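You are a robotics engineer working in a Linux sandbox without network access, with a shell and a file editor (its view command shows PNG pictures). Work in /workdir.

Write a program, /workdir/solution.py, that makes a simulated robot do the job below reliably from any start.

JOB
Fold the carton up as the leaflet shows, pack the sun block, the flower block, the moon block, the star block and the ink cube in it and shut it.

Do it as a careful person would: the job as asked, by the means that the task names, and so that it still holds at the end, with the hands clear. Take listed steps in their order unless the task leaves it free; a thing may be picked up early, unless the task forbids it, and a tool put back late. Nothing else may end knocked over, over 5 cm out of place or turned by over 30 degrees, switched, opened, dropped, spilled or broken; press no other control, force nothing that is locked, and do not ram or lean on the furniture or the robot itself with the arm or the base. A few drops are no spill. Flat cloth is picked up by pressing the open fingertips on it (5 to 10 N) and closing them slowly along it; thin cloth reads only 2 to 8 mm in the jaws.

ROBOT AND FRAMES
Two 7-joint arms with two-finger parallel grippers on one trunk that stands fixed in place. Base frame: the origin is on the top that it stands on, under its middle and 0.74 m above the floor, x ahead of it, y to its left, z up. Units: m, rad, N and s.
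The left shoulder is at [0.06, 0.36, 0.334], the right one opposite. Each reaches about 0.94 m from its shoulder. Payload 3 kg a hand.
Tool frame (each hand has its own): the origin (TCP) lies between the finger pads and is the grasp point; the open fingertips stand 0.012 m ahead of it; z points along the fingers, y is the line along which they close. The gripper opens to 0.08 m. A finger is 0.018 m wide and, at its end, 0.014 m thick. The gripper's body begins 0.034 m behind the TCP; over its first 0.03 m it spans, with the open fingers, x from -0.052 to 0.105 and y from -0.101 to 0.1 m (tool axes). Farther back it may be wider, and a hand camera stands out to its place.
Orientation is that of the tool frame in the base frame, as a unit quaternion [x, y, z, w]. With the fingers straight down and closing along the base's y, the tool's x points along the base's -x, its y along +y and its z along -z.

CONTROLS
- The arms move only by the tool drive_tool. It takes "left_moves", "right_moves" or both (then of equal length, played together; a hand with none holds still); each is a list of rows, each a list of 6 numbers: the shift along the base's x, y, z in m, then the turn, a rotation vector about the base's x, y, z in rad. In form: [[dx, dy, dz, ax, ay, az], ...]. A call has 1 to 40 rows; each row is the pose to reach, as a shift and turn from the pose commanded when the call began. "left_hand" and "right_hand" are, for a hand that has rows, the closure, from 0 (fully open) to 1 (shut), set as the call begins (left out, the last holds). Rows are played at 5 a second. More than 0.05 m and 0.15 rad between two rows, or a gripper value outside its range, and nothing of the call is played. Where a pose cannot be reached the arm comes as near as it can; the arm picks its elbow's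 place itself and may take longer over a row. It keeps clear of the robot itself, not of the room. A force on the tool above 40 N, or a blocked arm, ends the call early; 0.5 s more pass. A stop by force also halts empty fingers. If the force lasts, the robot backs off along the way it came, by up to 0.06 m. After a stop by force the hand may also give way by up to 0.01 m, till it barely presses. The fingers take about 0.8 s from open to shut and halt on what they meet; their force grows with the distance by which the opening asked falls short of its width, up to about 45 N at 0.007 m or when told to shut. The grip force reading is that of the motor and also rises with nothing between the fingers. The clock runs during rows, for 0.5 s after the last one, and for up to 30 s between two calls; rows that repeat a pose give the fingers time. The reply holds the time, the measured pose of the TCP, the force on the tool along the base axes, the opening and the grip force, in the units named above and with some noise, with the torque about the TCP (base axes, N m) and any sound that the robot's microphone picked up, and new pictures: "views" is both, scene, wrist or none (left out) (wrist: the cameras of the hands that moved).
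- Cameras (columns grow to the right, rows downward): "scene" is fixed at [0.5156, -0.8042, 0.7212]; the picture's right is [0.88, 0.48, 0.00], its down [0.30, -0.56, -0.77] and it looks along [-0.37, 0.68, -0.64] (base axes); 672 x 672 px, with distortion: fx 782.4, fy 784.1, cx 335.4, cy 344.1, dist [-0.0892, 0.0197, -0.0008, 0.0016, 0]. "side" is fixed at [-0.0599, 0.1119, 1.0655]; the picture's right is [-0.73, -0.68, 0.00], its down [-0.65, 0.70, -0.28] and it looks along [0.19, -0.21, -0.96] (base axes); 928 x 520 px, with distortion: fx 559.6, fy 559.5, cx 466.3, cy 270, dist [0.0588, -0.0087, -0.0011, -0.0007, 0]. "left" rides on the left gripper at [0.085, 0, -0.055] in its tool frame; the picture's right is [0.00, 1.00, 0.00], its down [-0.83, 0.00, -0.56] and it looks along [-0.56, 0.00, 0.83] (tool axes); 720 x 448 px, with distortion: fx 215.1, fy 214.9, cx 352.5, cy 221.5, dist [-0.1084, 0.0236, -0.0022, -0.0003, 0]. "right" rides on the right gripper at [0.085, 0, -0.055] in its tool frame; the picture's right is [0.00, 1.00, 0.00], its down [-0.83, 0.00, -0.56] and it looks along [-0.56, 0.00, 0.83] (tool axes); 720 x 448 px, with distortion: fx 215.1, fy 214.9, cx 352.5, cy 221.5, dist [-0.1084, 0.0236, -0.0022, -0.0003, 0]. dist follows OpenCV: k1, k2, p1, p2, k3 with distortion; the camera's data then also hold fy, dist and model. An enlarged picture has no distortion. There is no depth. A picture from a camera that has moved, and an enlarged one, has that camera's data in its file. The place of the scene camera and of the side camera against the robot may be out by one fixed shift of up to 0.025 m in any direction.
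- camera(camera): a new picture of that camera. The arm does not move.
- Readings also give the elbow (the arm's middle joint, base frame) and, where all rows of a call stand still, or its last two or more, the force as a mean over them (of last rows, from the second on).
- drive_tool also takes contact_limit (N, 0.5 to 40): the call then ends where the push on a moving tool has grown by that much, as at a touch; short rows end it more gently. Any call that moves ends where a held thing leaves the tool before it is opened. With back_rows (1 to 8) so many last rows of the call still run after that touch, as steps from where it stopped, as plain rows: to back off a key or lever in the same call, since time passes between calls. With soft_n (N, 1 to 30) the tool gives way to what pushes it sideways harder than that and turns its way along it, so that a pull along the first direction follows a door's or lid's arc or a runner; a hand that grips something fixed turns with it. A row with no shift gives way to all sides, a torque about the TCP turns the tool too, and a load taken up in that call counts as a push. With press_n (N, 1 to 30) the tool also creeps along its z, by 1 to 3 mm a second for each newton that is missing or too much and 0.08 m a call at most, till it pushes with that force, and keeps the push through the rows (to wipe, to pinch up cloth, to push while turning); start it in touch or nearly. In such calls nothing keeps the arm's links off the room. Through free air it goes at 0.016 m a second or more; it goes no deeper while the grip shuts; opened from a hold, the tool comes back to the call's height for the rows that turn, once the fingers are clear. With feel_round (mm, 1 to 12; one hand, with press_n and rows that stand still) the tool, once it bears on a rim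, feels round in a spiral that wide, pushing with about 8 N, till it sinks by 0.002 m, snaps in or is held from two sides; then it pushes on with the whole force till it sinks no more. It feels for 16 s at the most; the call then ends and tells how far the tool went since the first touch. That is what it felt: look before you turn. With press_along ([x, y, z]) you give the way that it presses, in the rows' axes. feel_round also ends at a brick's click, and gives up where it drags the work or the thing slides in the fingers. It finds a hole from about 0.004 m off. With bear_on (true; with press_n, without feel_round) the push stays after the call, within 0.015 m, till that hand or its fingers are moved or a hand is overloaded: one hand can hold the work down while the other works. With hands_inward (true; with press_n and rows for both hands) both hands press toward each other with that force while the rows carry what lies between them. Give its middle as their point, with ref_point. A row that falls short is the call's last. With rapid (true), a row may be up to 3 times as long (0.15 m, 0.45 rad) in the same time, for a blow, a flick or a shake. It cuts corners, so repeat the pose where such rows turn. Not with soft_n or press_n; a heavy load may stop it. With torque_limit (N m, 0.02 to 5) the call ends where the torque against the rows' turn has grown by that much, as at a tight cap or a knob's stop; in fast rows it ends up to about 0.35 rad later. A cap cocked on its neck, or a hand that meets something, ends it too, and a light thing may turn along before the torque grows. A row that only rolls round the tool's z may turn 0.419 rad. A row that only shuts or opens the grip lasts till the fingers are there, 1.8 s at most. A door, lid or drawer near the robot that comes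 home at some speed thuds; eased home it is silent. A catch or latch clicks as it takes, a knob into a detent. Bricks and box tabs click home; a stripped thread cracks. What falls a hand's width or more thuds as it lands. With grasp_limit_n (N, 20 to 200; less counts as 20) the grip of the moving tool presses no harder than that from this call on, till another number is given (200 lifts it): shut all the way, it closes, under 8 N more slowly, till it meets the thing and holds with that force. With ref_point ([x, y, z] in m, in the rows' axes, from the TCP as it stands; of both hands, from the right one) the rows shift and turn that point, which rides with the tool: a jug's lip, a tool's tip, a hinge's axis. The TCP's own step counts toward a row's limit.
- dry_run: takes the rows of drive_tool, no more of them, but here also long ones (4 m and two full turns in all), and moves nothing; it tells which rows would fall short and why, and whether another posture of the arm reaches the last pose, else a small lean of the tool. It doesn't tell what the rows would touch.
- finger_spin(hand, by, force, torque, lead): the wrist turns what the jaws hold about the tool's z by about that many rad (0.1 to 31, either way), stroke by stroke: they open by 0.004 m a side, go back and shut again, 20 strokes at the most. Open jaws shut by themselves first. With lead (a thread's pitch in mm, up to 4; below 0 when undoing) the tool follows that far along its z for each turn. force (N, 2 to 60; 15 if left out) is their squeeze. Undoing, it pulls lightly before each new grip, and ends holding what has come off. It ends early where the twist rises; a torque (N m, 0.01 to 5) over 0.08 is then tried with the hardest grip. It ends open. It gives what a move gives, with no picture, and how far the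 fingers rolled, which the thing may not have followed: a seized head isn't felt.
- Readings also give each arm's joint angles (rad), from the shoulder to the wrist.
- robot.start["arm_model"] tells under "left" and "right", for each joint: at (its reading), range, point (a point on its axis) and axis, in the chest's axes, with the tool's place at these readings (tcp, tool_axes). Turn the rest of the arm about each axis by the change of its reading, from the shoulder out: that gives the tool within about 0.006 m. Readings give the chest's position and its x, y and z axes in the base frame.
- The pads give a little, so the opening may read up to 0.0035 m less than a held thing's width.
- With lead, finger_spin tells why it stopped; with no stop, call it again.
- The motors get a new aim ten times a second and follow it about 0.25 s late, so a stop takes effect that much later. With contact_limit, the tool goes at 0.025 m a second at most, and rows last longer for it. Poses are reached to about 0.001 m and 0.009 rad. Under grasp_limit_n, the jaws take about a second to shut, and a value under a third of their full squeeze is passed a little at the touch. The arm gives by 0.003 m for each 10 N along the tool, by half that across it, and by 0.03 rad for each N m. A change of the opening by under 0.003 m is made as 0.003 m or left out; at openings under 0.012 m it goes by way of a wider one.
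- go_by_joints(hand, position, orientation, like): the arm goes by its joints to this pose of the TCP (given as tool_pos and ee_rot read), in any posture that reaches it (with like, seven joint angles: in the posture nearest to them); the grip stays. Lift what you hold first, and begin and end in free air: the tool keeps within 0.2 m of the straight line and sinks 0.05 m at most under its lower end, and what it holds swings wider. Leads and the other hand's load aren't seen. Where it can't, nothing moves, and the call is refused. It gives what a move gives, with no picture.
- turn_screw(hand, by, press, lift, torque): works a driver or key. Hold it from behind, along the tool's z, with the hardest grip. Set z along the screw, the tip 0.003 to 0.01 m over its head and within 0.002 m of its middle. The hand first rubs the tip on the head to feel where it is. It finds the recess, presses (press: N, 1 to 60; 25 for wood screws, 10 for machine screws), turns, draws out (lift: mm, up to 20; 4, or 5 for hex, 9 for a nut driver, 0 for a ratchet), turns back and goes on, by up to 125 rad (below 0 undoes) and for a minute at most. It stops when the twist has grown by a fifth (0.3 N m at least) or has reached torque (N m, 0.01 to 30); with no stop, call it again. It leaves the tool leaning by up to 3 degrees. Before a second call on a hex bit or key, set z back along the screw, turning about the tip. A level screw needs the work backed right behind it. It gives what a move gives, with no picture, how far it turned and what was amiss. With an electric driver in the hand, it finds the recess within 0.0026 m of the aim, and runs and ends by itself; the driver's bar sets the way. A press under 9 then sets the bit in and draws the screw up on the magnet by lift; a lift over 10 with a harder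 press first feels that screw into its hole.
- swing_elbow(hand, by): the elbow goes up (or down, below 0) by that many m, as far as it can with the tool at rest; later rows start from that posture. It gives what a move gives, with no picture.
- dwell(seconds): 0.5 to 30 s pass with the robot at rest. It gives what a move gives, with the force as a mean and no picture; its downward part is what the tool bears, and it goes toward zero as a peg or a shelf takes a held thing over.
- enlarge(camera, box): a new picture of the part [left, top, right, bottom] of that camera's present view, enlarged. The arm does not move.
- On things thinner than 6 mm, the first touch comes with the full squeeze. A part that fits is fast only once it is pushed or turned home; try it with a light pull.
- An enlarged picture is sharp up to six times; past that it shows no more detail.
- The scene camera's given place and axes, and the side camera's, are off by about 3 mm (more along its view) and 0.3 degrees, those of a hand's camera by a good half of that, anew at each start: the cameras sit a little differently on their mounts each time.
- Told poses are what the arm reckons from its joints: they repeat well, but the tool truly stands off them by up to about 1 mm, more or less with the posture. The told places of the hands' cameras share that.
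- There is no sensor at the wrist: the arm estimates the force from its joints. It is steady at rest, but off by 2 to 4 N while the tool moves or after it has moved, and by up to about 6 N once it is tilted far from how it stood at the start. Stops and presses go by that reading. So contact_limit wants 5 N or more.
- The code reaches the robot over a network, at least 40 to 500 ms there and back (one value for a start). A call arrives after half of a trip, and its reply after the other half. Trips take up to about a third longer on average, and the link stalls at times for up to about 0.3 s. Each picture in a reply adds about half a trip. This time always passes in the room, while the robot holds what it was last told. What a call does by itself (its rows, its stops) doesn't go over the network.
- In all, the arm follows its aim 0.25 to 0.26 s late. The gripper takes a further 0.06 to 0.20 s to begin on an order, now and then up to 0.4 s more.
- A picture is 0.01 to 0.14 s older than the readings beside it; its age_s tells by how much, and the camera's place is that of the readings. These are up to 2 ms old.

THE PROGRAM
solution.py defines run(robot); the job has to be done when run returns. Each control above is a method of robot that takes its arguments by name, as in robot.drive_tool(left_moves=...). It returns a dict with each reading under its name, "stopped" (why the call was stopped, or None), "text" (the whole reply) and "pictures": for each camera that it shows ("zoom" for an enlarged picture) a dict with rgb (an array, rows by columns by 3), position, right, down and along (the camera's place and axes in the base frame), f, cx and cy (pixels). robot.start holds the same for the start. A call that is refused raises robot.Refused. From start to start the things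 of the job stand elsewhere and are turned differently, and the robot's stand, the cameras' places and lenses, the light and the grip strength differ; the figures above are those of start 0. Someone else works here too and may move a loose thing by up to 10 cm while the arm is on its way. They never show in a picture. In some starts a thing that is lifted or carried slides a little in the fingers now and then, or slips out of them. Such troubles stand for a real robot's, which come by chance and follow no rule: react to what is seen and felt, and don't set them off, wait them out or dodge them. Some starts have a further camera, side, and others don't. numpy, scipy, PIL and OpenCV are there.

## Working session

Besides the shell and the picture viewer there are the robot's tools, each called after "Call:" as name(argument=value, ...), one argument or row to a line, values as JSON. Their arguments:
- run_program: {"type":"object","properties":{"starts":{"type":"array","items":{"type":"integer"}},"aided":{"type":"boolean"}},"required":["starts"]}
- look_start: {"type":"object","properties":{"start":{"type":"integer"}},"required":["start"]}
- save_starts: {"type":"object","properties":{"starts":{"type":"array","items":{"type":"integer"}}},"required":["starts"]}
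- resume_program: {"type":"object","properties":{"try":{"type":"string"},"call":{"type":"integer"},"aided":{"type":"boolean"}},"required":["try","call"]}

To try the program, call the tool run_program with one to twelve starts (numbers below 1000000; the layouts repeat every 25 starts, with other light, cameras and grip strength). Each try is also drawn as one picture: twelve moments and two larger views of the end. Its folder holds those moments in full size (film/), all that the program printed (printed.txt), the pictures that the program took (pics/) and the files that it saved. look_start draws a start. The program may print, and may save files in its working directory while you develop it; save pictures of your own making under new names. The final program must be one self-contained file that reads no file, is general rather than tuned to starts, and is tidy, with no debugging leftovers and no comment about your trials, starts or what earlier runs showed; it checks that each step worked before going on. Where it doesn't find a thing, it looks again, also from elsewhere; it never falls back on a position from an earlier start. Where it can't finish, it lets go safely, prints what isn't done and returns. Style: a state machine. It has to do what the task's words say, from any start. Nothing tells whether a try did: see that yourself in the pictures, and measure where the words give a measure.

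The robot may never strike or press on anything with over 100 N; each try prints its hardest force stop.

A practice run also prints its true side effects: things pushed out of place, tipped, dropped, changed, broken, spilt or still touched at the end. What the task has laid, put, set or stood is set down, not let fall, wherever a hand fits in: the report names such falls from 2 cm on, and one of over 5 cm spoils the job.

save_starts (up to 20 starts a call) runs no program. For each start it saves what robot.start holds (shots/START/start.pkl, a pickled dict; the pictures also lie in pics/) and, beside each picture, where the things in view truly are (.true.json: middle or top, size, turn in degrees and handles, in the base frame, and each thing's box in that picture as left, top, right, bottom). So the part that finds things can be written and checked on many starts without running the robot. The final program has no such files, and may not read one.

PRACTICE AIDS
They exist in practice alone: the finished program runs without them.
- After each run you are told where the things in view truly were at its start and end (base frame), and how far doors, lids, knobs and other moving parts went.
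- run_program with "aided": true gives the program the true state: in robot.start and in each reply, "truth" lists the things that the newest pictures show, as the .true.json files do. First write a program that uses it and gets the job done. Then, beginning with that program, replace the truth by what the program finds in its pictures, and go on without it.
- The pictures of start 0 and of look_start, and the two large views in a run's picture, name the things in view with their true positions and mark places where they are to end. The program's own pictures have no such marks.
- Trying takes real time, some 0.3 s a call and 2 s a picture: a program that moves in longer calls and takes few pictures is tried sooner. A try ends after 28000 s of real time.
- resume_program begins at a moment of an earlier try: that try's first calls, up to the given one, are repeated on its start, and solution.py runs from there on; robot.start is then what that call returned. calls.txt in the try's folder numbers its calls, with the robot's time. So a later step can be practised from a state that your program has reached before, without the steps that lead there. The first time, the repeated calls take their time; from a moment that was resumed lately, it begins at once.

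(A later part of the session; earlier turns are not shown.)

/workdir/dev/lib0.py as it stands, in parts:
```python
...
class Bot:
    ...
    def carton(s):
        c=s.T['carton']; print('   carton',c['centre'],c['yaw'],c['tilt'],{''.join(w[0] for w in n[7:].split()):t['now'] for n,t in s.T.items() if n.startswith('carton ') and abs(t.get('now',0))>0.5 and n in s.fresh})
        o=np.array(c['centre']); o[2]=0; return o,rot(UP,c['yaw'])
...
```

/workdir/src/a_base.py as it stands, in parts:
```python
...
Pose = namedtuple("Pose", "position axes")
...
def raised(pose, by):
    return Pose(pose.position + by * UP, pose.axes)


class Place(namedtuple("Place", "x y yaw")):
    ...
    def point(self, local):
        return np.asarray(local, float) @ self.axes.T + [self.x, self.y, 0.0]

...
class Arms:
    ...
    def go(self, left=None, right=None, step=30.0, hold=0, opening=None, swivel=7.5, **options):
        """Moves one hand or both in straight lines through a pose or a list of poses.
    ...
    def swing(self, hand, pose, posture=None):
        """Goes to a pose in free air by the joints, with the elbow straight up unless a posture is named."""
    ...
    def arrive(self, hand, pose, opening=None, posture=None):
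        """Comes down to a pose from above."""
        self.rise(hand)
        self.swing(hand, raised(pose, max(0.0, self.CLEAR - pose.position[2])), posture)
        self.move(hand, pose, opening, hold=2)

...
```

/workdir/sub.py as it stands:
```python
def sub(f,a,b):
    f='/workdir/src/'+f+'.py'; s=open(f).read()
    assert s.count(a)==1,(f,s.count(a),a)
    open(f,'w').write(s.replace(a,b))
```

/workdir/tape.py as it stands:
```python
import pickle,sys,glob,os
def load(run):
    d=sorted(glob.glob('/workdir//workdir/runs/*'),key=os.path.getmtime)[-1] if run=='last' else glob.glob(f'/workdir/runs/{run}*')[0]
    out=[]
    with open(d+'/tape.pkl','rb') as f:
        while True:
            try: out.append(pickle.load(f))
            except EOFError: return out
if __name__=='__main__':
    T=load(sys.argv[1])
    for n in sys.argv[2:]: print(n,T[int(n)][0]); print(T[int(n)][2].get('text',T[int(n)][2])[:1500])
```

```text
start 204: the program ran to its end; ended at 933 s after 407 calls; force stops 0; side effects: none; picture: runs/085_start204/film.png
truly, at the start (base frame, m): carton middle [0.123, -0.158, 0.002], turned 151.0 degrees; sun block middle [0.071, 0.113, 0.014], turned -91.0 degrees; carton inside top [0.122, -0.16, 0.003], turned 151.0 degrees; flower block middle [0.132, 0.112, 0.014], turned -91.0 degrees; moon block middle [0.254, 0.109, 0.014], turned -91.0 degrees; star block middle [0.315, 0.107, 0.014], turned -91.0 degrees; ink cube middle [0.193, 0.11, 0.014], turned -91.0 degrees; box folding leaflet middle [0.423, -0.196, 0.133], turned -90.0 degrees; yellow t-shirt middle [0.481, 0.299, 0.036], its own corners (two of the hem, then the upper outer ends) [[0.402, 0.295, 0.005], [0.474, 0.303, 0.005], [0.53, 0.201, 0.005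], [0.426, 0.376, 0.005]], the middle of its top edge [0.565, 0.276, 0.009], 20% lying open; blue basket middle [0.478, 0.29, 0.04], turned -90.0 degrees; carton left front ear middle [0.262, -0.124, 0.002], turned to -0.0 degrees (shut 90.0, open 0.0); carton left side middle [0.216, -0.209, 0.002], turned to -0.0 degrees (shut 90.0, open 0.0); carton inner wall middle [0.195, -0.025, 0.002], turned to 0.0 degrees (shut 90.0, open 0.0); carton left back ear middle [0.17, -0.293, 0.002], turned to 0.0 degrees (shut 90.0, open 0.0); carton wall top middle [0.182, -0.049, 0.002], turned to -0.0 degrees (shut 90.0, open 0.0); carton front wall middle [0.169, -0.074, 0.002], turned to -0.0 degrees (shut 90.0, open 0.0)
truly, at the end (base frame, m): carton middle [0.191, -0.086, 0.002], turned -169.0 degrees; sun block middle [0.211, -0.047, 0.013], turned -80.0 degrees; carton inside top [0.191, -0.088, 0.003], turned -169.0 degrees; flower block middle [0.156, -0.057, 0.013], turned -81.0 degrees; moon block middle [0.218, -0.079, 0.013], turned 10.0 degrees; star block middle [0.162, -0.09, 0.013], turned 10.0 degrees; ink cube middle [0.196, -0.122, 0.013], turned -80.0 degrees; box folding leaflet middle [0.427, -0.194, 0.133], turned -89.0 degrees; fabric ink pad middle [0.506, -0.622, 0.015], turned -84.0 degrees; folded yellow t-shirt middle [0.163, -0.635, 0.031], turned -89.0 degrees; folded yellow t-shirt middle [0.173, -0.631, 0.01], turned -91.0 degrees; green tray middle [0.508, -0.66, 0.008], turned -87.0 degrees; fabric stamp middle [0.51, -0.7, 0.035], turned -90.0 degrees; carton left lid wing middle [0.266, -0.076, 0.033], turned to 94.5 degrees (shut 90.0, open 0.0); carton left side middle [0.271, -0.071, 0.026], turned to 89.8 degrees (shut 90.0, open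 0.0); carton left back ear middle [0.257, -0.143, 0.026], turned to 89.4 degrees (shut 90.0, open 0.0)
truly, parts that move: carton left front ear turns from 90 (shut) to 0 (open) degrees: -0 at the start, -2.3 to 144.6 on the way, 89.6 at the end; carton left side turns from 90 (shut) to 0 (open) degrees: -0 at the start, -0 to 136.3 on the way, 89.8 at the end; carton inner wall turns from 90 (shut) to 0 (open) degrees: 0 at the start, 0 to 106.5 on the way, 93.9 at the end; carton left back ear turns from 90 (shut) to 0 (open) degrees: 0 at the start, -3.1 to 143.5 on the way, 89.4 at the end; carton wall top turns from 90 (shut) to 0 (open) degrees: -0 at the start, -0.3 to 97.6 on the way, 85.2 at the end; carton front wall turns from 90 (shut) to 0 (open) degrees: -0 at the start, -0 to 90.5 on the way, 89.4 at the end; carton right front ear turns from 90 (shut) to 0 (open) degrees: -0 at the start, -1.6 to 149.1 on the way, 89.6 at the end; carton left lid wing turns from 90 (shut) to 0 (open) degrees: 0 at the start, 0 to 158.8 on the way, 94.5 at the end

start 218: the program ran to its end; ended at 991 s after 410 calls; force stops 0; side effects: none; picture: runs/085_start218/film.png
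truly, at the start (base frame, m): carton middle [0.158, -0.137, 0.002], turned 147.0 degrees; sun block middle [0.033, 0.158, 0.014], turned -96.0 degrees; carton inside top [0.157, -0.139, 0.003], turned 147.0 degrees; flower block middle [0.094, 0.152, 0.014], turned -96.0 degrees; moon block middle [0.215, 0.139, 0.014], turned -96.0 degrees; star block middle [0.276, 0.132, 0.014], turned -96.0 degrees; ink cube middle [0.154, 0.145, 0.014], turned -96.0 degrees; box folding leaflet middle [0.418, -0.223, 0.133], turned -96.0 degrees; yellow t-shirt middle [0.481, 0.349, 0.036], its own corners (two of the hem, then the upper outer ends) [[0.402, 0.345, 0.005], [0.474, 0.353, 0.005], [0.53, 0.251, 0.005], [0.426, 0.426, 0.005]], the middle of its top edge [0.565, 0.326, 0.009], 20% lying open; blue basket middle [0.478, 0.34, 0.04], turned -90.0 degrees; carton left front ear middle [0.3, -0.114, 0.002], turned to -0.0 degrees (shut 90.0, open 0.0); carton left side middle [0.247, -0.196, 0.002], turned to -0.0 degrees (shut 90.0, open 0.0); carton inner wall middle [0.241, -0.011, 0.002], turned to 0.0 degrees (shut 90.0, open 0.0); carton wall top middle [0.226, -0.033, 0.002], turned to -0.0 degrees (shut 90.0, open 0.0)
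truly, at the end (base frame, m): carton middle [0.195, -0.065, 0.002], turned -165.0 degrees; sun block middle [0.212, -0.024, 0.013], turned -75.0 degrees; carton inside top [0.196, -0.066, 0.003], turned -165.0 degrees; flower block middle [0.158, -0.038, 0.013], turned -76.0 degrees; moon block middle [0.221, -0.059, 0.013], turned 15.0 degrees; star block middle [0.166, -0.072, 0.013], turned 14.0 degrees; ink cube middle [0.202, -0.102, 0.013], turned -76.0 degrees; box folding leaflet middle [0.423, -0.221, 0.133], turned -95.0 degrees; fabric ink pad middle [0.506, -0.572, 0.015], turned -84.0 degrees; folded yellow t-shirt middle [0.163, -0.585, 0.031], turned -89.0 degrees; folded yellow t-shirt middle [0.173, -0.581, 0.01], turned -91.0 degrees; fabric stamp middle [0.51, -0.65, 0.035], turned -90.0 degrees; green tray middle [0.508, -0.61, 0.008], turned -87.0 degrees; carton left lid wing middle [0.269, -0.049, 0.034], turned to 94.2 degrees (shut 90.0, open 0.0); carton left back ear middle [0.265, -0.117, 0.026], turned to 89.4 degrees (shut 90.0, open 0.0); carton left side middle [0.274, -0.044, 0.026], turned to 89.2 degrees (shut 90.0, open 0.0)
truly, parts that move: carton left front ear turns from 90 (shut) to 0 (open) degrees: -0 at the start, -1.8 to 146 on the way, 89.6 at the end; carton left side turns from 90 (shut) to 0 (open) degrees: -0 at the start, -0 to 135.8 on the way, 89.2 at the end; carton inner wall turns from 90 (shut) to 0 (open) degrees: 0 at the start, 0 to 106.8 on the way, 91.5 at the end; carton wall top turns from 90 (shut) to 0 (open) degrees: -0 at the start, -0.3 to 98.1 on the way, 87.6 at the end; carton front wall turns from 90 (shut) to 0 (open) degrees: -0 at the start, -0 to 90.6 on the way, 89.4 at the end; carton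 right front ear turns from 90 (shut) to 0 (open) degrees: -0 at the start, -0.1 to 149.8 on the way, 89.6 at the end; carton left lid wing turns from 90 (shut) to 0 (open) degrees: 0 at the start, 0 to 158.3 on the way, 94.2 at the end; carton left back ear turns from 90 (shut) to 0 (open) degrees: 0 at the start, -2.7 to 140.5 on the way, 89.4 at the end
```

```bash
cd /workdir; ./sm 085 | cut -c1-200
```

```text
== 085_start204 08:31-08:52 408 calls; surve1 leafl2 tray2 blank2 sides2 ears5 front2 wings3 back3 flap2 pack6 shut2 back2 tray2 leafl2 
#141 TROUBLE fold_ears: stopped in row 2 (right hand): the arm was blocked (arm near the robot's body); the commanded pose is now 
== 085_start218 08:30-08:52 411 calls; surve1 leafl2 tray2 blank2 sides2 ears5 front2 wings3 back3 flap2 pack6 shut2 back2 tray2 leafl2 
== 085_start228 08:30-08:54 405 calls; surve1 leafl2 tray2 blank2 sides2 ears5 front2 wings3 back3 flap2 pack6 shut2 back2 tray2 leafl2 
== 085_start232 08:31-08:53 416 calls; surve1 leafl2 tray2 blank3 sides2 ears5 front2 wings3 back3 flap2 pack6 shut2 back2 tray2 leafl2 
== 085_start239 08:31-08:51 405 calls; surve1 leafl2 tray2 blank2 sides2 ears5 front2 wings3 back3 flap2 pack6 shut2 back2 tray2 leafl2 
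== 085_start240 08:30-08:53 425 calls; surve1 leafl2 tray2 blank5 sides2 ears5 front2 wings3 back3 flap2 pack6 shut2 back2 tray2 leafl1 
== 085_start241 08:31-08:52 450 calls; surve1 leafl2 tray2 blank5 sides2 ears5 front2 wings3 back3 flap2 pack6 shut2 back2 tray2 leafl2 
== 085_start242 08:31-08:54 421 calls; surve1 leafl2 tray2 blank3 sides2 ears5 front2 wings3 back3 flap2 pack6 shut2 back2 tray2 leafl2 
== 085_start244 08:32-08:53 408 calls; surve1 leafl2 tray2 blank2 sides2 ears5 front2 wings3 back3 flap2 pack6 shut2 back2 tray2 leafl2 
== 085_start245 08:31-08:52 408 calls; surve1 leafl2 tray2 blank2 sides2 ears5 front2 wings3 back3 flap2 pack6 shut2 back2 tray2 leafl2 
== 085_start246 08:30-08:52 416 calls; surve1 leafl2 tray2 blank3 sides2 ears5 front2 wings3 back3 flap2 pack6 shut2 back2 tray2 leafl2 
#147 TROUBLE fold_ears: stopped in row 2 (right hand): the arm was blocked (arm near the robot's body); the commanded pose is now 
== 085_start247 08:31-08:53 438 calls; surve1 leafl2 tray2 blank5 sides2 ears5 front2 wings3 back3 flap2 pack6 shut2 back2 tray2 leafl2 
```

```bash
cd /workdir; cp -r src bak/src_0855; for d in runs/085*; do echo "$(basename $d) $(awk '/^STATE shut/{n++} n==2&&/  see/{print;exit}' $d/log.txt | cut -c1-200| sed 's/fw=89 wt=86 iw=94//; s/ns=.*fw=[0-9]* |/|/')"; done; grep -h "STOP" runs/085*/log.txt | grep -v "left the tool\|as much as" | cut -c1-170; ./jq 085_start204 138 143 right; ./jq 085_start228 136 146 right; for d in runs/085*; do awk '/^STATE fold_front/{f=1} /^STATE fold_wings/{f=0} f&&/op=(9|10|8|1[1-9]|2[01]) *$|click/{printf "%s ",$NF}' $d/log.txt; echo; done
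```

```text
085_start204   see [274.8 -50.2 193.8] q=0.67  bw=91 l=93 f=88 | err [-0.2 -0.2 -0.2] fbe:90
085_start218   see [271.8 -45.8 194.5] q=0.75  bw=92 l=92 f=88 | err [-0.2 -0.8  0.5] fbe:90
085_start228   see [273.  -49.5 194.4] q=0.75  bw=88 l=96 f=88 | err [ 1.  -0.5  0.4] fbe:89
085_start232   see [274.5 -48.  193.5] q=0.73  bw=89 l=92 f=88 | err [ 0.5 -1.   0.5] fbe:89
085_start239   see [271.8 -50.5 195.3] q=0.75  bw=90 l=95 f=88 | err [ 0.8 -0.5  0.3] 
085_start240   see [274.8 -52.  194. ] q=0.65  bw=91 l=92 f=88 | err [ 0.8 -1.   0. ] 
085_start241   see [272.  -49.2 194.2] q=0.80  bw=90 l=93 f=88 | err [ 1.  -0.2  0.2] fbe:89
085_start242   see [273.5 -49.  194. ] q=0.77  bw=90 l=92 f=88 | err [ 0.5 -1.   0. ] fbe:89
085_start244   see [273.2 -50.5 194.7] q=0.65  bw=93 l=94 f=88 | err [ 1.2 -1.5  0.7] fbe:90
085_start245   see [271.  -52.5 194.5] q=0.65  bw=91 l=92 f=88 | err [-1.  -0.5 -0.5] fbe:89
085_start246   see [273.8 -50.  194. ] q=0.72  bw=91 l=92 f=88 | err [ 0.8 -2.   0. ] fbe:90
085_start247   see [271.2 -48.5 193.7] q=0.70  bw=91 l=92 f=88 | err [-0.8 -1.5 -0.3] fbe:90
#141 drive r=237,-106,79 F=-1,-1,-1 op=0 STOP stopped in row 2 (right hand): the arm was blocked (arm near the robot's body); the commanded pose is now the measured o
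#147 drive r=237,-106,80 F=-0,1,1 op=0 STOP stopped in row 2 (right hand): the arm was blocked (arm near the robot's body); the commanded pose is now the measured o
#239 drive l=117,-144,14 F=0,-0,-0 op=16 r=384,-146,13 F=0,1,-1 op=16 STOP stopped in row 6 (right hand): the force on the tool passed its limit at 40 N (the readings are
138 drive [225, -42, 35] [0.39, 0.4, 0.36, 2.64, -1.77, 0.0, -0.23] [228, -259, 596]
140 drive [236, -107, 78] [0.16, 0.03, 0.62, 2.91, -1.38, 0.17, 0.83] [127, -300, 648]
141 drive [237, -106, 79] [0.15, 0.02, 0.63, 2.92, -1.35, 0.17, 0.81] [124, -301, 649]
136 drive [227, -42, 35] [0.43, 0.39, 0.32, 2.64, -1.74, -0.01, -0.25] [225, -256, 596]
138 drive [238, -107, 78] [0.19, 0.03, 0.59, 2.92, -1.34, 0.17, 0.79] [127, -300, 648]
139 drive [229, -56, 140] [0.7, -0.22, 0.4, 2.95, -0.37, 0.3, 0.14] [43, -333, 659]
140 go_by [163, -58, 140] [0.54, -0.23, 0.78, 2.81, 0.13, 0.76, -1.78] [18, -318, 655]
141 drive [163, -58, 77] [0.43, 0.08, 0.79, 2.8, -0.28, 0.56, -1.47] [112, -271, 644]
142 drive [175, -58, 77] [0.41, 0.09, 0.78, 2.79, -0.3, 0.56, -1.49] [117, -272, 643]
144 drive [175, -58, 140] [0.48, -0.22, 0.81, 2.8, 0.12, 0.75, -1.8] [19, -314, 655]
145 go_by [350, -480, 330] [-0.39, -0.76, -0.0, 2.75, -0.0, 1.15, -0.22] [-86, -301, 620]
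op=20 op=20 op=9 op=13 click 
op=21 op=20 op=16 op=9 op=13 click 
op=21 op=9 op=13 click 
op=21 op=9 op=13 click 
op=9 op=13 click 
op=20 op=9 op=13 click 
op=20 op=17 op=13 op=10 op=13 op=13 op=9 op=13 op=13 op=9 op=13 click 
op=21 op=20 op=17 op=15 op=10 op=13 click 
op=21 op=9 op=13 click 
op=21 op=9 op=13 click 
op=20 op=21 op=18 op=9 op=13 click 
op=17 op=12 op=9 op=13 click 
```

View /workdir/runs/085_start247/film.png

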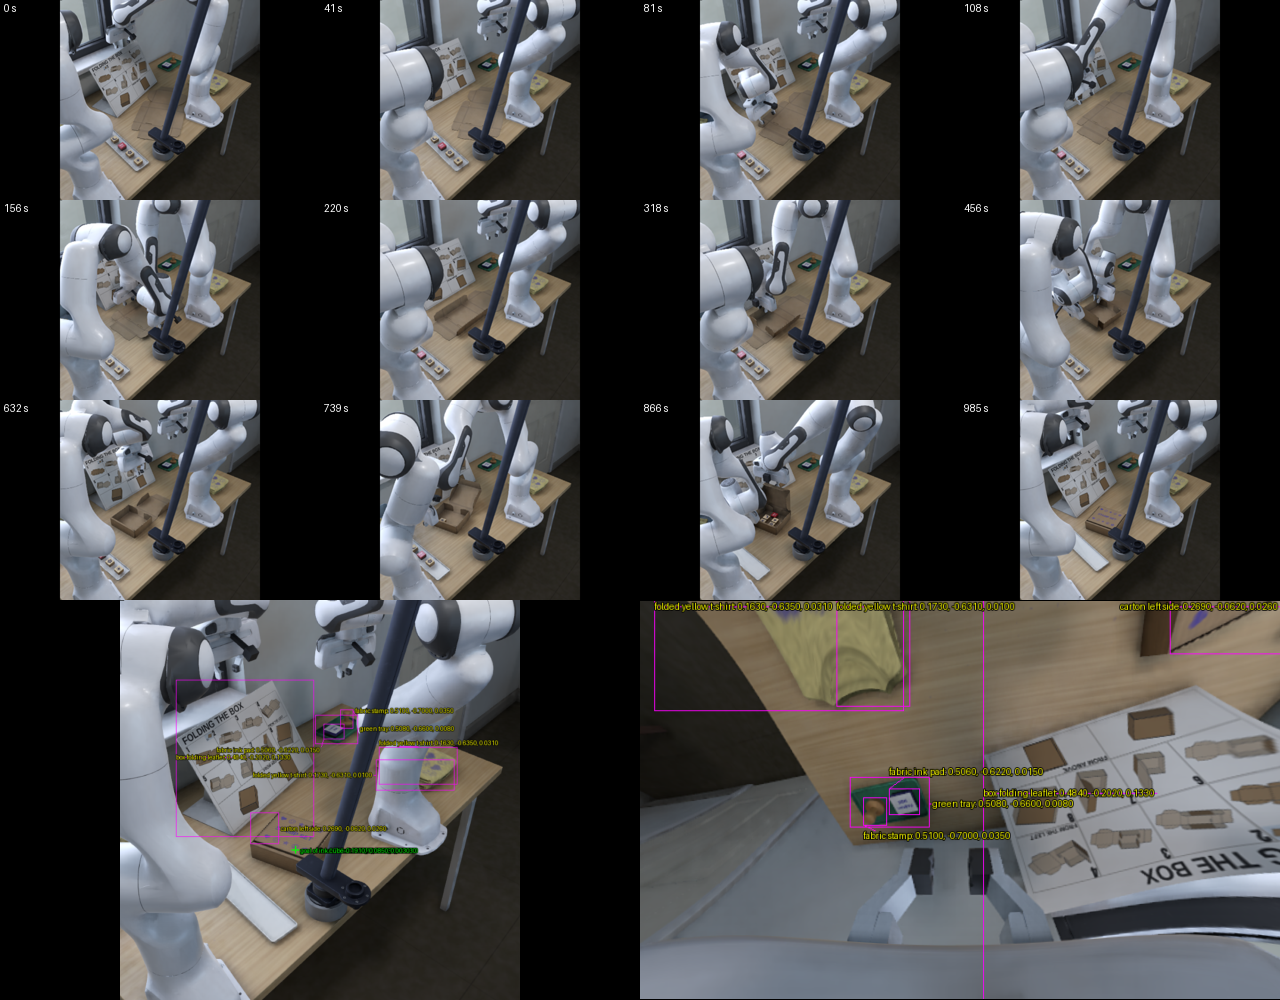

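```bash
cd /workdir; python3 - <<'E'
from sub import sub
sub('d_steps','''            arms.go(right=Pose(self.carton.place.point((50, 45, arms.CLEAR)), arms.aim["right"].axes))
            arms.arrive("right", above, posture="near wall")
            arms.go(right=push, step=12)
''','''            arms.swing("right", raised(above, 70), "near wall")
            arms.go(right=[above, *push], step=12)
''')
E
./fk 104 -v 2>&1 | awk '$1>121 && $1<127' | cut -c1-220; sed -n 1,200p dev/fake.py | grep -n "def go_by_joints" -A22 | head -40
for P in "280, -50, 195" "265, -35, 191" "262, -25, 193" "258, -20, 197"; do sed -i "s/^PACK_PLACE = .*/PACK_PLACE = Place($P)/" src/d_steps.py; echo "== $P"; ./fk 104 2>&1 | awk '$1>215' | grep -v basket | cut -c1-200; done;  sed -i "s/^PACK_PLACE = .*/PACK_PLACE = Place(280, -50, 195)/" src/d_steps.py
```

```text
122 fold_ears  r=[237,-107,78] q=[0.1,0.0,0.6,2.9,-1.4,0.2,0.8] | r flip 2@5/17
123 fold_ears joints r=[162,-59,147] q=[0.5,-0.3,0.8,2.8,0.2,0.8,-1.8] | r flip 18@0/16
124 fold_ears  r=[174,-59,77] q=[0.4,0.1,0.8,2.8,-0.3,0.6,-1.5] | 
125 fold_ears  l=[278,128,70] q=[0.0,0.1,0.7,3.0,-0.3,0.1,-0.9] | 
126   r=[174,-59,140] q=[0.4,-0.3,0.9,2.8,0.2,0.8,-1.8] | 
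47:    def go_by_joints(s,hand,position,orientation,like=None):
48-        s.n+=1; M=MY if hand=='left' else np.eye(3); Q=aik('right',M@np.array(position),M@Rot.from_quat(orientation).as_matrix()@M,720)
49-        ref=s.q[hand] if like is None else toq('right',np.array(like)); q=Q[np.linalg.norm(Q-ref,axis=1).argmin()]
50-        Rr=M@Rot.from_quat(orientation).as_matrix()@M; x,ok=ik('right',M@np.array(position),Rr,ref)
51-        for _ in range(12):
52-            N=np.linalg.svd(jac(fk('right',x)))[2][-1]; x,ok=ik('right',M@np.array(position),Rr,x+0.7*N*(N@(ref-x)))
53-        if ok and np.linalg.norm(x-ref)<np.linalg.norm(q-ref): q=x
54-        q0=s.q[hand]; cs=[]
55-        for t in np.linspace(0,1,16): s.q[hand]=q0+(q-q0)*t; cs.append(s.margins([hand]))
56-        s.report(cs,[hand],'joints'); return s.reply()
57-    def swing_elbow(s,hand,by):
58-        s.n+=1; M=MY if hand=='left' else np.eye(3); p,R=s.tcp(hand); cs=[s.margins([hand])]
59-        z=lambda q:fk('right',q)[4][2,3]
60-        for _ in range(40):
61-            x=s.q[hand]; N=np.linalg.svd(jac(fk('right',x)))[2][-1]
62-            y=max((ik('right',M@p,M@R@M,x+k*N)[0] for k in (0.1,-0.1)),key=z)
63-            if z(y)<z(x)+1e-4: break
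64-            s.q[hand]=y; cs.append(s.margins([hand]))
65-        s.report(cs,[hand],'elbow'); return s.reply()
66-    def __getattr__(s,name):
67-        def call(**kw):
68-            s.n+=1; o=s.reply(); o['pictures']={kw.get('camera','x'):{},'zoom':{}}; s.t+=kw.get('seconds',0); return o
69-        return call
== 280, -50, 195
302 pack  r=[244,-25,24] q=[0.5,0.4,0.3,2.6,-1.3,-0.1,0.2] | r flip 20@5/7
303 pack  r=[244,-25,24] q=[0.5,0.4,0.3,2.6,-1.3,-0.1,0.2] | r flip 20@0/5
324 pack  r=[254,-60,24] q=[0.4,0.4,0.2,2.6,-1.6,-0.1,0.4] | r flip 11@5/7
325 pack  r=[254,-60,24] q=[0.4,0.4,0.2,2.6,-1.6,-0.1,0.4] | r flip 11@0/5
end 104 394 calls 708 s
== 265, -35, 191
274 fold_flap joints r=[334,-258,190] q=[0.9,-0.7,-0.7,3.0,-0.6,0.8,0.6] | r lim 10J4@15/16
275 fold_flap  r=[341,-294,156] q=[1.0,-0.8,-1.3,3.0,-0.5,0.6,0.1] | r lim 1J4@1/4
276 fold_flap  r=[336,-271,112] q=[1.3,-0.6,-1.5,3.0,-0.4,0.4,0.0] | r lim 2J4@3/4
277 fold_flap  r=[336,-271,112] q=[1.3,-0.6,-1.5,3.0,-0.4,0.4,0.0] | r lim 2J4@0/6
278 fold_flap  r=[329,-236,103] q=[1.2,0.2,-0.4,2.7,-0.8,1.1,1.3] | r lim -4J4@3/25
280 fold_flap  r=[333,-252,114] q=[1.0,-0.3,-0.7,3.0,-0.8,0.5,0.8] | r lim 18J4@11/13
281 fold_flap  r=[333,-252,114] q=[1.0,-0.3,-0.7,3.0,-0.8,0.5,0.8] | r lim 18J4@0/5
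282 fold_flap  r=[331,-241,168] q=[1.0,-0.5,-0.6,3.0,-0.7,0.8,0.8] | r lim 19J4@0/2
302 pack  r=[231,-8,24] q=[0.6,0.5,0.2,2.6,-1.4,-0.1,0.4] | r flip 17@5/7
303 pack  r=[231,-8,24] q=[0.6,0.5,0.2,2.6,-1.4,-0.1,0.4] | r flip 17@0/5
324 pack  r=[238,-43,24] q=[0.4,0.5,0.3,2.6,-1.8,-0.1,0.7] | r flip 6@5/7
325 pack  r=[238,-43,24] q=[0.4,0.5,0.3,2.6,-1.8,-0.1,0.7] | r flip 6@0/5
326 pack  r=[238,-43,75] q=[-0.1,0.3,0.8,2.8,-0.9,0.0,-0.1] | r flip 19@0/2
343 shut  r=[353,-280,82] q=[-0.6,-0.1,1.0,3.0,0.3,0.2,-1.7] | r lim 10J4@9/10
348 shut  r=[311,-116,178] q=[-0.1,-0.5,1.0,2.8,0.7,0.7,-1.5] | r lim 11J4@0/20
363   l=[251,91,140] q=[0.3,-0.3,0.8,3.0,0.8,0.4,-1.0] | l lim 20J4@1/2
364  joints l=[290,-35,260] q=[1.0,-0.1,-0.1,2.3,0.3,1.1,0.8] | l lim 20J4@0/16
end 104 394 calls 707 s
== 262, -25, 193
274 fold_flap joints r=[339,-246,190] q=[1.0,-0.6,-0.7,3.0,-0.6,0.8,0.6] | r lim 18J4@15/16
275 fold_flap  r=[347,-281,156] q=[1.0,-0.7,-1.3,3.0,-0.4,0.6,0.0] | r lim 8J4@1/4
276 fold_flap  r=[342,-258,112] q=[1.3,-0.6,-1.5,3.0,-0.4,0.4,0.0] | r lim 9J4@3/4
277 fold_flap  r=[342,-258,112] q=[1.3,-0.6,-1.5,3.0,-0.4,0.4,0.0] | r lim 9J4@0/6
278 fold_flap  r=[333,-223,103] q=[1.3,0.2,-0.4,2.7,-0.8,1.1,1.2] | r lim 3J4@3/25
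302 pack  r=[227,1,24] q=[0.5,0.5,0.3,2.6,-1.3,-0.1,0.3] | r flip 19@5/7
303 pack  r=[227,1,24] q=[0.5,0.5,0.3,2.6,-1.3,-0.1,0.3] | r flip 19@0/5
324 pack  r=[235,-34,24] q=[0.4,0.5,0.3,2.6,-1.6,-0.1,0.5] | r flip 10@5/7
325 pack  r=[235,-34,24] q=[0.4,0.5,0.3,2.6,-1.6,-0.1,0.5] | r flip 10@0/5
343 shut  r=[359,-267,82] q=[-0.7,-0.0,1.1,3.0,0.2,0.2,-1.6] | r lim 17J4@9/10
348 shut  r=[311,-105,178] q=[-0.2,-0.5,1.1,2.8,0.7,0.7,-1.5] | r lim 18J4@0/20
357 shut  l=[243,100,92] q=[0.3,-0.0,0.9,3.0,0.9,0.1,-1.0] | l lim 15J4@4/9
363   l=[243,100,140] q=[0.3,-0.4,0.9,3.0,0.9,0.4,-1.0] | l lim 12J4@1/2
364  joints l=[287,-25,260] q=[1.0,-0.1,-0.1,2.4,0.3,1.1,0.8] | l lim 12J4@0/16
end 104 394 calls 707 s
== 258, -20, 197
278 fold_flap  r=[343,-213,103] q=[1.3,0.2,-0.4,2.6,-0.8,1.1,1.2] | r lim 17J4@4/25
302 pack  r=[221,4,24] q=[0.5,0.5,0.3,2.6,-1.3,-0.0,0.2] | r flip 20@5/7
303 pack  r=[221,4,24] q=[0.5,0.5,0.3,2.6,-1.3,-0.0,0.2] | r flip 20@0/5
324 pack  r=[232,-31,24] q=[0.4,0.5,0.3,2.6,-1.5,-0.1,0.3] | r flip 14@5/7
325 pack  r=[232,-31,24] q=[0.4,0.5,0.3,2.6,-1.5,-0.1,0.3] | r flip 14@0/5
354 shut  l=[213,77,79] q=[0.7,0.0,0.5,3.0,0.7,-0.0,-0.7] | l lim 15J4@1/2
355 shut  l=[223,42,79] q=[1.0,0.1,0.2,2.9,0.3,-0.0,-0.4] | l lim 16J4@0/11
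357 shut  l=[231,104,92] q=[0.2,-0.1,1.0,3.0,1.0,0.1,-1.0] | l lim 7J4@4/9
363   l=[231,104,140] q=[0.3,-0.5,1.0,3.0,1.0,0.5,-1.0] | l lim 6J4@1/2
364  joints l=[283,-20,260] q=[1.0,-0.1,-0.1,2.4,0.3,1.1,0.8] | l lim 6J4@0/16
end 104 394 calls 707 s
```

```bash
cd /workdir; ls runs | grep -E "_start(1|24|26|101|124|126|149|151|201)$"; cat dev/data.py | head -40
```

```text
002_start1
076_start101
076_start124
077_start101
"Collects every hand picture of the tapes with the truth at that time -> dev/pics.pkl"
import sys,glob,pickle,os
sys.path.insert(0,'/workdir')
from tape import load
out=[];seen=set()
for d in sorted(glob.glob('/workdir/runs/*')):
    n=os.path.basename(d)
    if int(n[:3])<int(sys.argv[1]) or not os.path.exists(d+'/tape.pkl'): continue
    T=load(n); truth={}
    for i,(name,kw,r) in enumerate(T):
        for t in r.get('truth') or []: truth[t['name']]=t
        if 'left_ee_rot' in r: last=r
        if name in('camera','enlarge') and r.get('pictures'):
            p=list(r['pictures'].values())[0]
            h=hash(p['rgb'])
            if h in seen: continue
            seen.add(h)
            out.append(dict(run=n,i=i,name=name,hand=kw['camera'],pic=p,truth=dict(truth),fresh=[t['name'] for t in r.get('truth') or []],opening=r.get(kw['camera']+'_opening'),
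                 reply={k:v for k,v in last.items() if k not in('pictures','truth','text')}))
pickle.dump(out,open('/workdir/dev/pics.pkl','wb'))
from collections import Counter
print(Counter(o['run'] for o in out))
```

```bash
cd /workdir; ls; wc -l src/*.py; cat src/a_base.py
```

```text
__pycache__
bak
chk.py
dev
fk
jq
lg
lv
lw
mk
mont.py
mx
mz.py
parts.py
pics
r1.py
rect.py
runs
shots
sm
solution.py
src
start0
sub.py
tape.py
tm.py
top.py
truths.py
v
  313 src/a_base.py
  182 src/b_view.py
  136 src/c2_eyes.py
  241 src/c_model.py
  442 src/d_steps.py
  170 src/e_job.py
   98 src/z_dev.py
 1582 total
"""Folds a mailer carton, packs five blocks in it and shuts it.

Lengths are in mm and angles in degrees. All work is planned with the lid lying
toward the right arm; where it lies the other way, the whole scene is mirrored.

Carton axes: the origin is the middle of the base, v runs toward the lid and u
along the hinges of the front and the back. "Near" is the side wall at +u, which
faces the robot, and "far" is the one at -u.
"""
import re
from collections import Counter, namedtuple
from contextlib import suppress

import cv2
import numpy as np
from scipy.spatial.transform import Rotation

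UP = np.array([0.0, 0.0, 1.0])
HANDS = ("left", "right")
ARM_BASE = {"left": np.array([60.0, 360.0]), "right": np.array([60.0, -360.0])}
TIP = 13.1          # the fingertips stand this far ahead of the TCP
FINGER = 9.5        # half the width of a finger
FINGER_END = 14.0   # thickness of a finger at its end
FULLY_OPEN = 80.0

# Joint angles from which a move keeps clear of the other arm, the mast and the joints' limits.
POSTURES = {
    "squeeze near": [1.0, 0.2, 0.4, 2.4, -0.15, 0.6, 1.55],
    "squeeze far": [0.0, -0.1, 0.6, 2.7, 0.1, 0.5, 0.5],
    "hold lid": [0.2, -0.35, 0.6, 3.0, 0.45, 0.5, -1.2],
    "hold front": [0.3, -0.3, 0.6, 3.0, 0.4, 0.5, -1.35],
    "near front ear": [1.8, -0.25, -0.5, 2.9, -0.35, 0.7, 1.35],
    "near back ear": [0.55, -0.4, 0.8, 2.9, 0.1, 0.9, 1.2],
    "near wall": [0.5, -0.2, 0.8, 2.8, 0.1, 0.7, -1.8],
    "hold wall": [0.8, 0.0, 0.0, 2.7, 1.1, 0.4, -2.0],
    "raise front": [1.2, -0.1, -0.4, 2.9, 0.6, 0.2, -1.3],
    "roll front": [1.5, 0.0, -0.4, 2.9, 0.2, 0.2, 0.9],
    "rock": [0.2, 0.5, 0.9, 2.2, -0.7, 1.3, -0.2],
    "flap": [1.0, -0.6, -0.7, 2.9, -0.6, 0.8, 0.5],
    "pick": [0.3, 0.35, 1.1, 2.2, -0.45, 0.85, 0.05],
    "lid": [-0.3, -0.5, 1.0, 2.8, 0.6, 0.7, -1.6],
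    "stop": [0.3, -0.1, 0.5, 2.7, 0.4, 0.4, -0.9],
    "tuck": [0.6, 0.1, 0.4, 2.9, 0.3, 0.0, -0.6],
}

Pose = namedtuple("Pose", "position axes")


class Trouble(Exception):
    """A step cannot go on as planned."""


# ---------------------------------------------------------------- geometry

def sin(degrees):
    return np.sin(np.radians(degrees))


def cos(degrees):
    return np.cos(np.radians(degrees))


def bearing(vector):
    return np.degrees(np.arctan2(vector[1], vector[0]))


def wrapped(degrees, period=360):
    return (degrees + period / 2) % period - period / 2


def turn(axis, degrees):
    axis = np.asarray(axis, float)
    return cv2.Rodrigues(axis / np.linalg.norm(axis) * np.radians(degrees))[0]


def down(azimuth, lean=0.0, toward=None):
    """Tool axes with the fingers down and the camera toward an azimuth; the wrist may lean toward another."""
    toward = azimuth if toward is None else toward
    upright = turn(UP, azimuth) @ np.diag([1.0, -1.0, -1.0])
    return turn([-sin(toward), cos(toward), 0], lean) @ upright


def upright(x, y, z, azimuth):
    return Pose(np.array([x, y, z], float), down(azimuth))


def raised(pose, by):
    return Pose(pose.position + by * UP, pose.axes)


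class Place(namedtuple("Place", "x y yaw")):
    """Where a thing lies on the table, and with that its own axes u, v, z."""

    @property
    def axes(self):
        return turn(UP, self.yaw)

    def point(self, local):
        return np.asarray(local, float) @ self.axes.T + [self.x, self.y, 0.0]

    def local(self, point):
        return (np.asarray(point, float) - [self.x, self.y, 0.0]) @ self.axes

    def tool(self, local, azimuth, lean=0.0, toward=None, touch=(0.0, 0.0)):
        """The pose that brings the point `touch` (tool x, y) of the fingertips to a point of the thing."""
        axes = down(self.yaw + azimuth, lean, None if toward is None else self.yaw + toward)
        return Pose(self.point(local) - axes @ [*touch, TIP], axes)

    def near(self, other, distance, angle):
        return np.hypot(self.x - other.x, self.y - other.y) < distance and abs(wrapped(self.yaw - other.yaw)) < angle


# ---------------------------------------------------------------- the robot

class Arms:
    """The robot in mm and degrees, seen in a mirror if `mirrored` is set."""

    REST = {"left": upright(380, 300, 330, 170), "right": upright(350, -480, 330, 170)}
    PARK = upright(330, 660, 360, 228)
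    CLEAR = 140.0   # above this height a hand may swing by its joints

    def __init__(self, robot):
        self.robot = robot
        self.reply = robot.start
        self.mirrored = False
        self.clicks = 0
        self.held = {}      # the width of what each hand holds
        self.aim = {hand: self.pose(hand) for hand in HANDS}
        self.cameras = {}

    def calibrate(self):
        """Finds how each hand's camera sits on its mount; the fingertips have to be in plain view."""
        for hand in HANDS:
            view, pose = View(self.robot.camera(camera=hand)["pictures"][hand]), self.pose(hand)
            self.cameras[hand] = view, pose, mount_error(view, pose, self.opening(hand))

    def mirror(self):
        self.mirrored = not self.mirrored
        self.aim = {hand: self.pose(hand) for hand in HANDS}

    def _real(self, hand):
        return HANDS[1 - HANDS.index(hand)] if self.mirrored else hand

    @property
    def _flip(self):
        return np.diag([1.0, -1.0 if self.mirrored else 1.0, 1.0])

    def _call(self, control, **arguments):
        try:
            self.reply = control(**arguments)
        except self.robot.Refused as refusal:
            raise Trouble(str(refusal)) from refusal
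        self.clicks += self.reply.get("heard", "").count("click")

    def pose(self, hand):
        name, flip = self._real(hand), self._flip
        axes = Rotation.from_quat(self.reply[name + "_ee_rot"]).as_matrix()
        return Pose(flip @ self.reply[name + "_tool_pos"] * 1000, flip @ axes @ flip)

    def opening(self, hand):
        return self.reply[self._real(hand) + "_opening"] * 1000

    def force(self, hand):
        return self._flip @ self.reply[self._real(hand) + "_wrist_force"]

    def go(self, left=None, right=None, step=30.0, hold=0, opening=None, swivel=7.5, **options):
        """Moves one hand or both in straight lines through a pose or a list of poses.

        A row is `step` long and turns by `swivel` at the most, and `hold` rows stand still at the end.
        Returns False if a contact_limit ended the move.
        """
        ways = {hand: way if isinstance(way, list) else [way]
                for hand, way in zip(HANDS, (left, right)) if way is not None}
        rows = self._rows(ways, step, swivel)
        rows += rows[-1:] * hold
        setbacks = 0
        while rows:
            self._play(rows[:40], opening or {}, options)
            stopped, short = self.reply["stopped"], re.search(r"out of reach.*?row (\d+)", self.reply["text"])
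            self.aim.update({hand: self.pose(hand) for hand in ways} if stopped or short else rows[:40][-1])
            if any(self.opening(hand) < width / 2 for hand, width in self.held.items()):
                raise Trouble("what was held slipped from the fingers")
            if stopped and "left the tool" not in stopped:
                if "contact_limit" in options:
                    return False
                raise Trouble(stopped)
            if not (stopped or short):
                rows = rows[40:]
                continue
            setbacks += 1
            if setbacks > 2:
                raise Trouble(stopped or "a pose was out of reach")
            if short:
                self.lift_elbows(*ways)
            done = max(0, int((short or re.search(r"row (\d+)", stopped + " row 1"))[1]) - 1)
            rows = self._rows({hand: [row[hand] for row in rows[done:]] for hand in ways}, step, swivel)
        return True

    def _play(self, rows, opening, options):
        flip, call = self._flip, dict(options)
        for hand in rows[0]:
            start = self.aim[hand]
            call[self._real(hand) + "_moves"] = [
                [*(flip @ (row[hand].position - start.position) / 1000).tolist(),
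                 *Rotation.from_matrix(flip @ row[hand].axes @ start.axes.T @ flip).as_rotvec().tolist()]
                for row in rows]
            if hand in opening:
                call[self._real(hand) + "_hand"] = 1 - float(opening[hand]) / FULLY_OPEN
                self.held.pop(hand, None)
        self._call(self.robot.drive_tool, **call)

    def _rows(self, ways, step, swivel):
        rows, last = [], {hand: self.aim[hand] for hand in ways}
        for index in range(max(map(len, ways.values()))):
            goal = {hand: way[min(index, len(way) - 1)] for hand, way in ways.items()}
            shift = {hand: goal[hand].position - last[hand].position for hand in ways}
            twist = {hand: Rotation.from_matrix(goal[hand].axes @ last[hand].axes.T).as_rotvec() for hand in ways}
            count = max(1, *(np.linalg.norm(shift[hand]) / step for hand in ways),
                        *(np.degrees(np.linalg.norm(twist[hand])) / swivel for hand in ways))
            for share in np.linspace(0, 1, int(np.ceil(count - 1e-6)) + 1)[1:]:
                rows.append({hand: Pose(last[hand].position + share * shift[hand],
                                        Rotation.from_rotvec(share * twist[hand]).as_matrix() @ last[hand].axes)
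                             for hand in ways})
            last = goal
        return rows

    def move(self, hand, way, opening=None, **options):
        return self.go(**{hand: way}, opening=None if opening is None else {hand: opening}, **options)

    def jaws(self, hand, opening):
        """Sets the fingers, waits for them and returns the opening that they reached."""
        self.move(hand, self.aim[hand], opening, hold=4)
        return self.opening(hand)

    def grasp(self, hand, least, most, pose=None):
        """Shuts the fingers, on the way to a pose if one is given, on something of a width between two limits."""
        self.move(hand, pose or self.aim[hand], 0, hold=5)
        if not least < self.opening(hand) < most:
            raise Trouble("the fingers missed what they were to hold")
        self.held[hand] = self.opening(hand)

    def swing(self, hand, pose, posture=None):
        """Goes to a pose in free air by the joints, with the elbow straight up unless a posture is named."""
        side = 1 if hand == "right" else -1
        heading = bearing(pose.position[:2] - ARM_BASE[hand])
        roll = wrapped(side * (heading - bearing(pose.axes[:, 0]) + 180) + 45) - 45
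        like = POSTURES[posture] if posture else np.radians([side * heading, 0, 0, 145, 0, 40, roll]).tolist()
        flip = self._flip
        self._call(self.robot.go_by_joints, hand=self._real(hand), position=(flip @ pose.position / 1000).tolist(),
                   orientation=Rotation.from_matrix(flip @ pose.axes @ flip).as_quat().tolist(), like=like)
        if self.reply["stopped"]:
            self.aim[hand] = self.pose(hand)
            raise Trouble(self.reply["stopped"])
        self.aim[hand] = pose

    def rise(self, hand, height=CLEAR):
        lack = height - self.aim[hand].position[2]
        if lack > 5:
            self.move(hand, raised(self.aim[hand], lack), step=40)

    def arrive(self, hand, pose, opening=None, posture=None):
        """Comes down to a pose from above."""
        self.rise(hand)
        self.swing(hand, raised(pose, max(0.0, self.CLEAR - pose.position[2])), posture)
        self.move(hand, pose, opening, hold=2)

    def rest(self, *hands):
        for hand in hands:
            if np.linalg.norm(self.aim[hand].position - self.REST[hand].position) > 5:
                self.rise(hand)
                self.swing(hand, self.REST[hand])

    def park_left(self):
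        """Swings the left arm far aside, which leaves the whole table to the right one."""
        if self.aim["left"] is not self.PARK:
            self.rest("left")
            self.swing("left", self.PARK)

    def lift_elbows(self, *hands):
        for hand in hands:
            self._call(self.robot.swing_elbow, hand=self._real(hand), by=0.15)

    def wait(self, seconds):
        self._call(self.robot.dwell, seconds=seconds)

    def back_off(self):
        """Lets go of whatever the hands hold and takes them up and away."""
        self.held.clear()
        busy = [hand for hand in HANDS if self.aim[hand].position[2] < 300]
        for hand in busy:
            with suppress(Trouble):
                self.jaws(hand, min(FULLY_OPEN, self.opening(hand) + 20))
                pose = self.aim[hand]
                self.move(hand, Pose(pose.position - 45 * pose.axes[:, 2], pose.axes), step=12)
        for hand in 2 * busy[::-1]:
            with suppress(Trouble):
                self.rest(hand)

    def picture(self, hand, points=None):
        """A picture of a hand's camera, enlarged on some points if they are given."""
        name, now = self._real(hand), self.pose(hand)
        first, then, shift = self.cameras[name]
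        if points is None:
            return View(self.robot.camera(camera=name)["pictures"][name], self._flip, shift)
        height, width = first.rgb.shape[:2]
        pixels = first.project((points - now.position) @ now.axes @ self._flip @ then.axes.T + then.position)
        low, high = np.clip([pixels.min(0), pixels.max(0)], 0, [width, height])
        half = np.array([width, height]) / 2 * max(0.2, *((high - low) / [width, height]))
        middle = np.clip((low + high) / 2, half, [width, height] - half)
        box = np.r_[middle - half, middle + half].round().astype(int).tolist()
        return View(self.robot.enlarge(camera=name, box=box)["pictures"]["zoom"], self._flip, shift)
```

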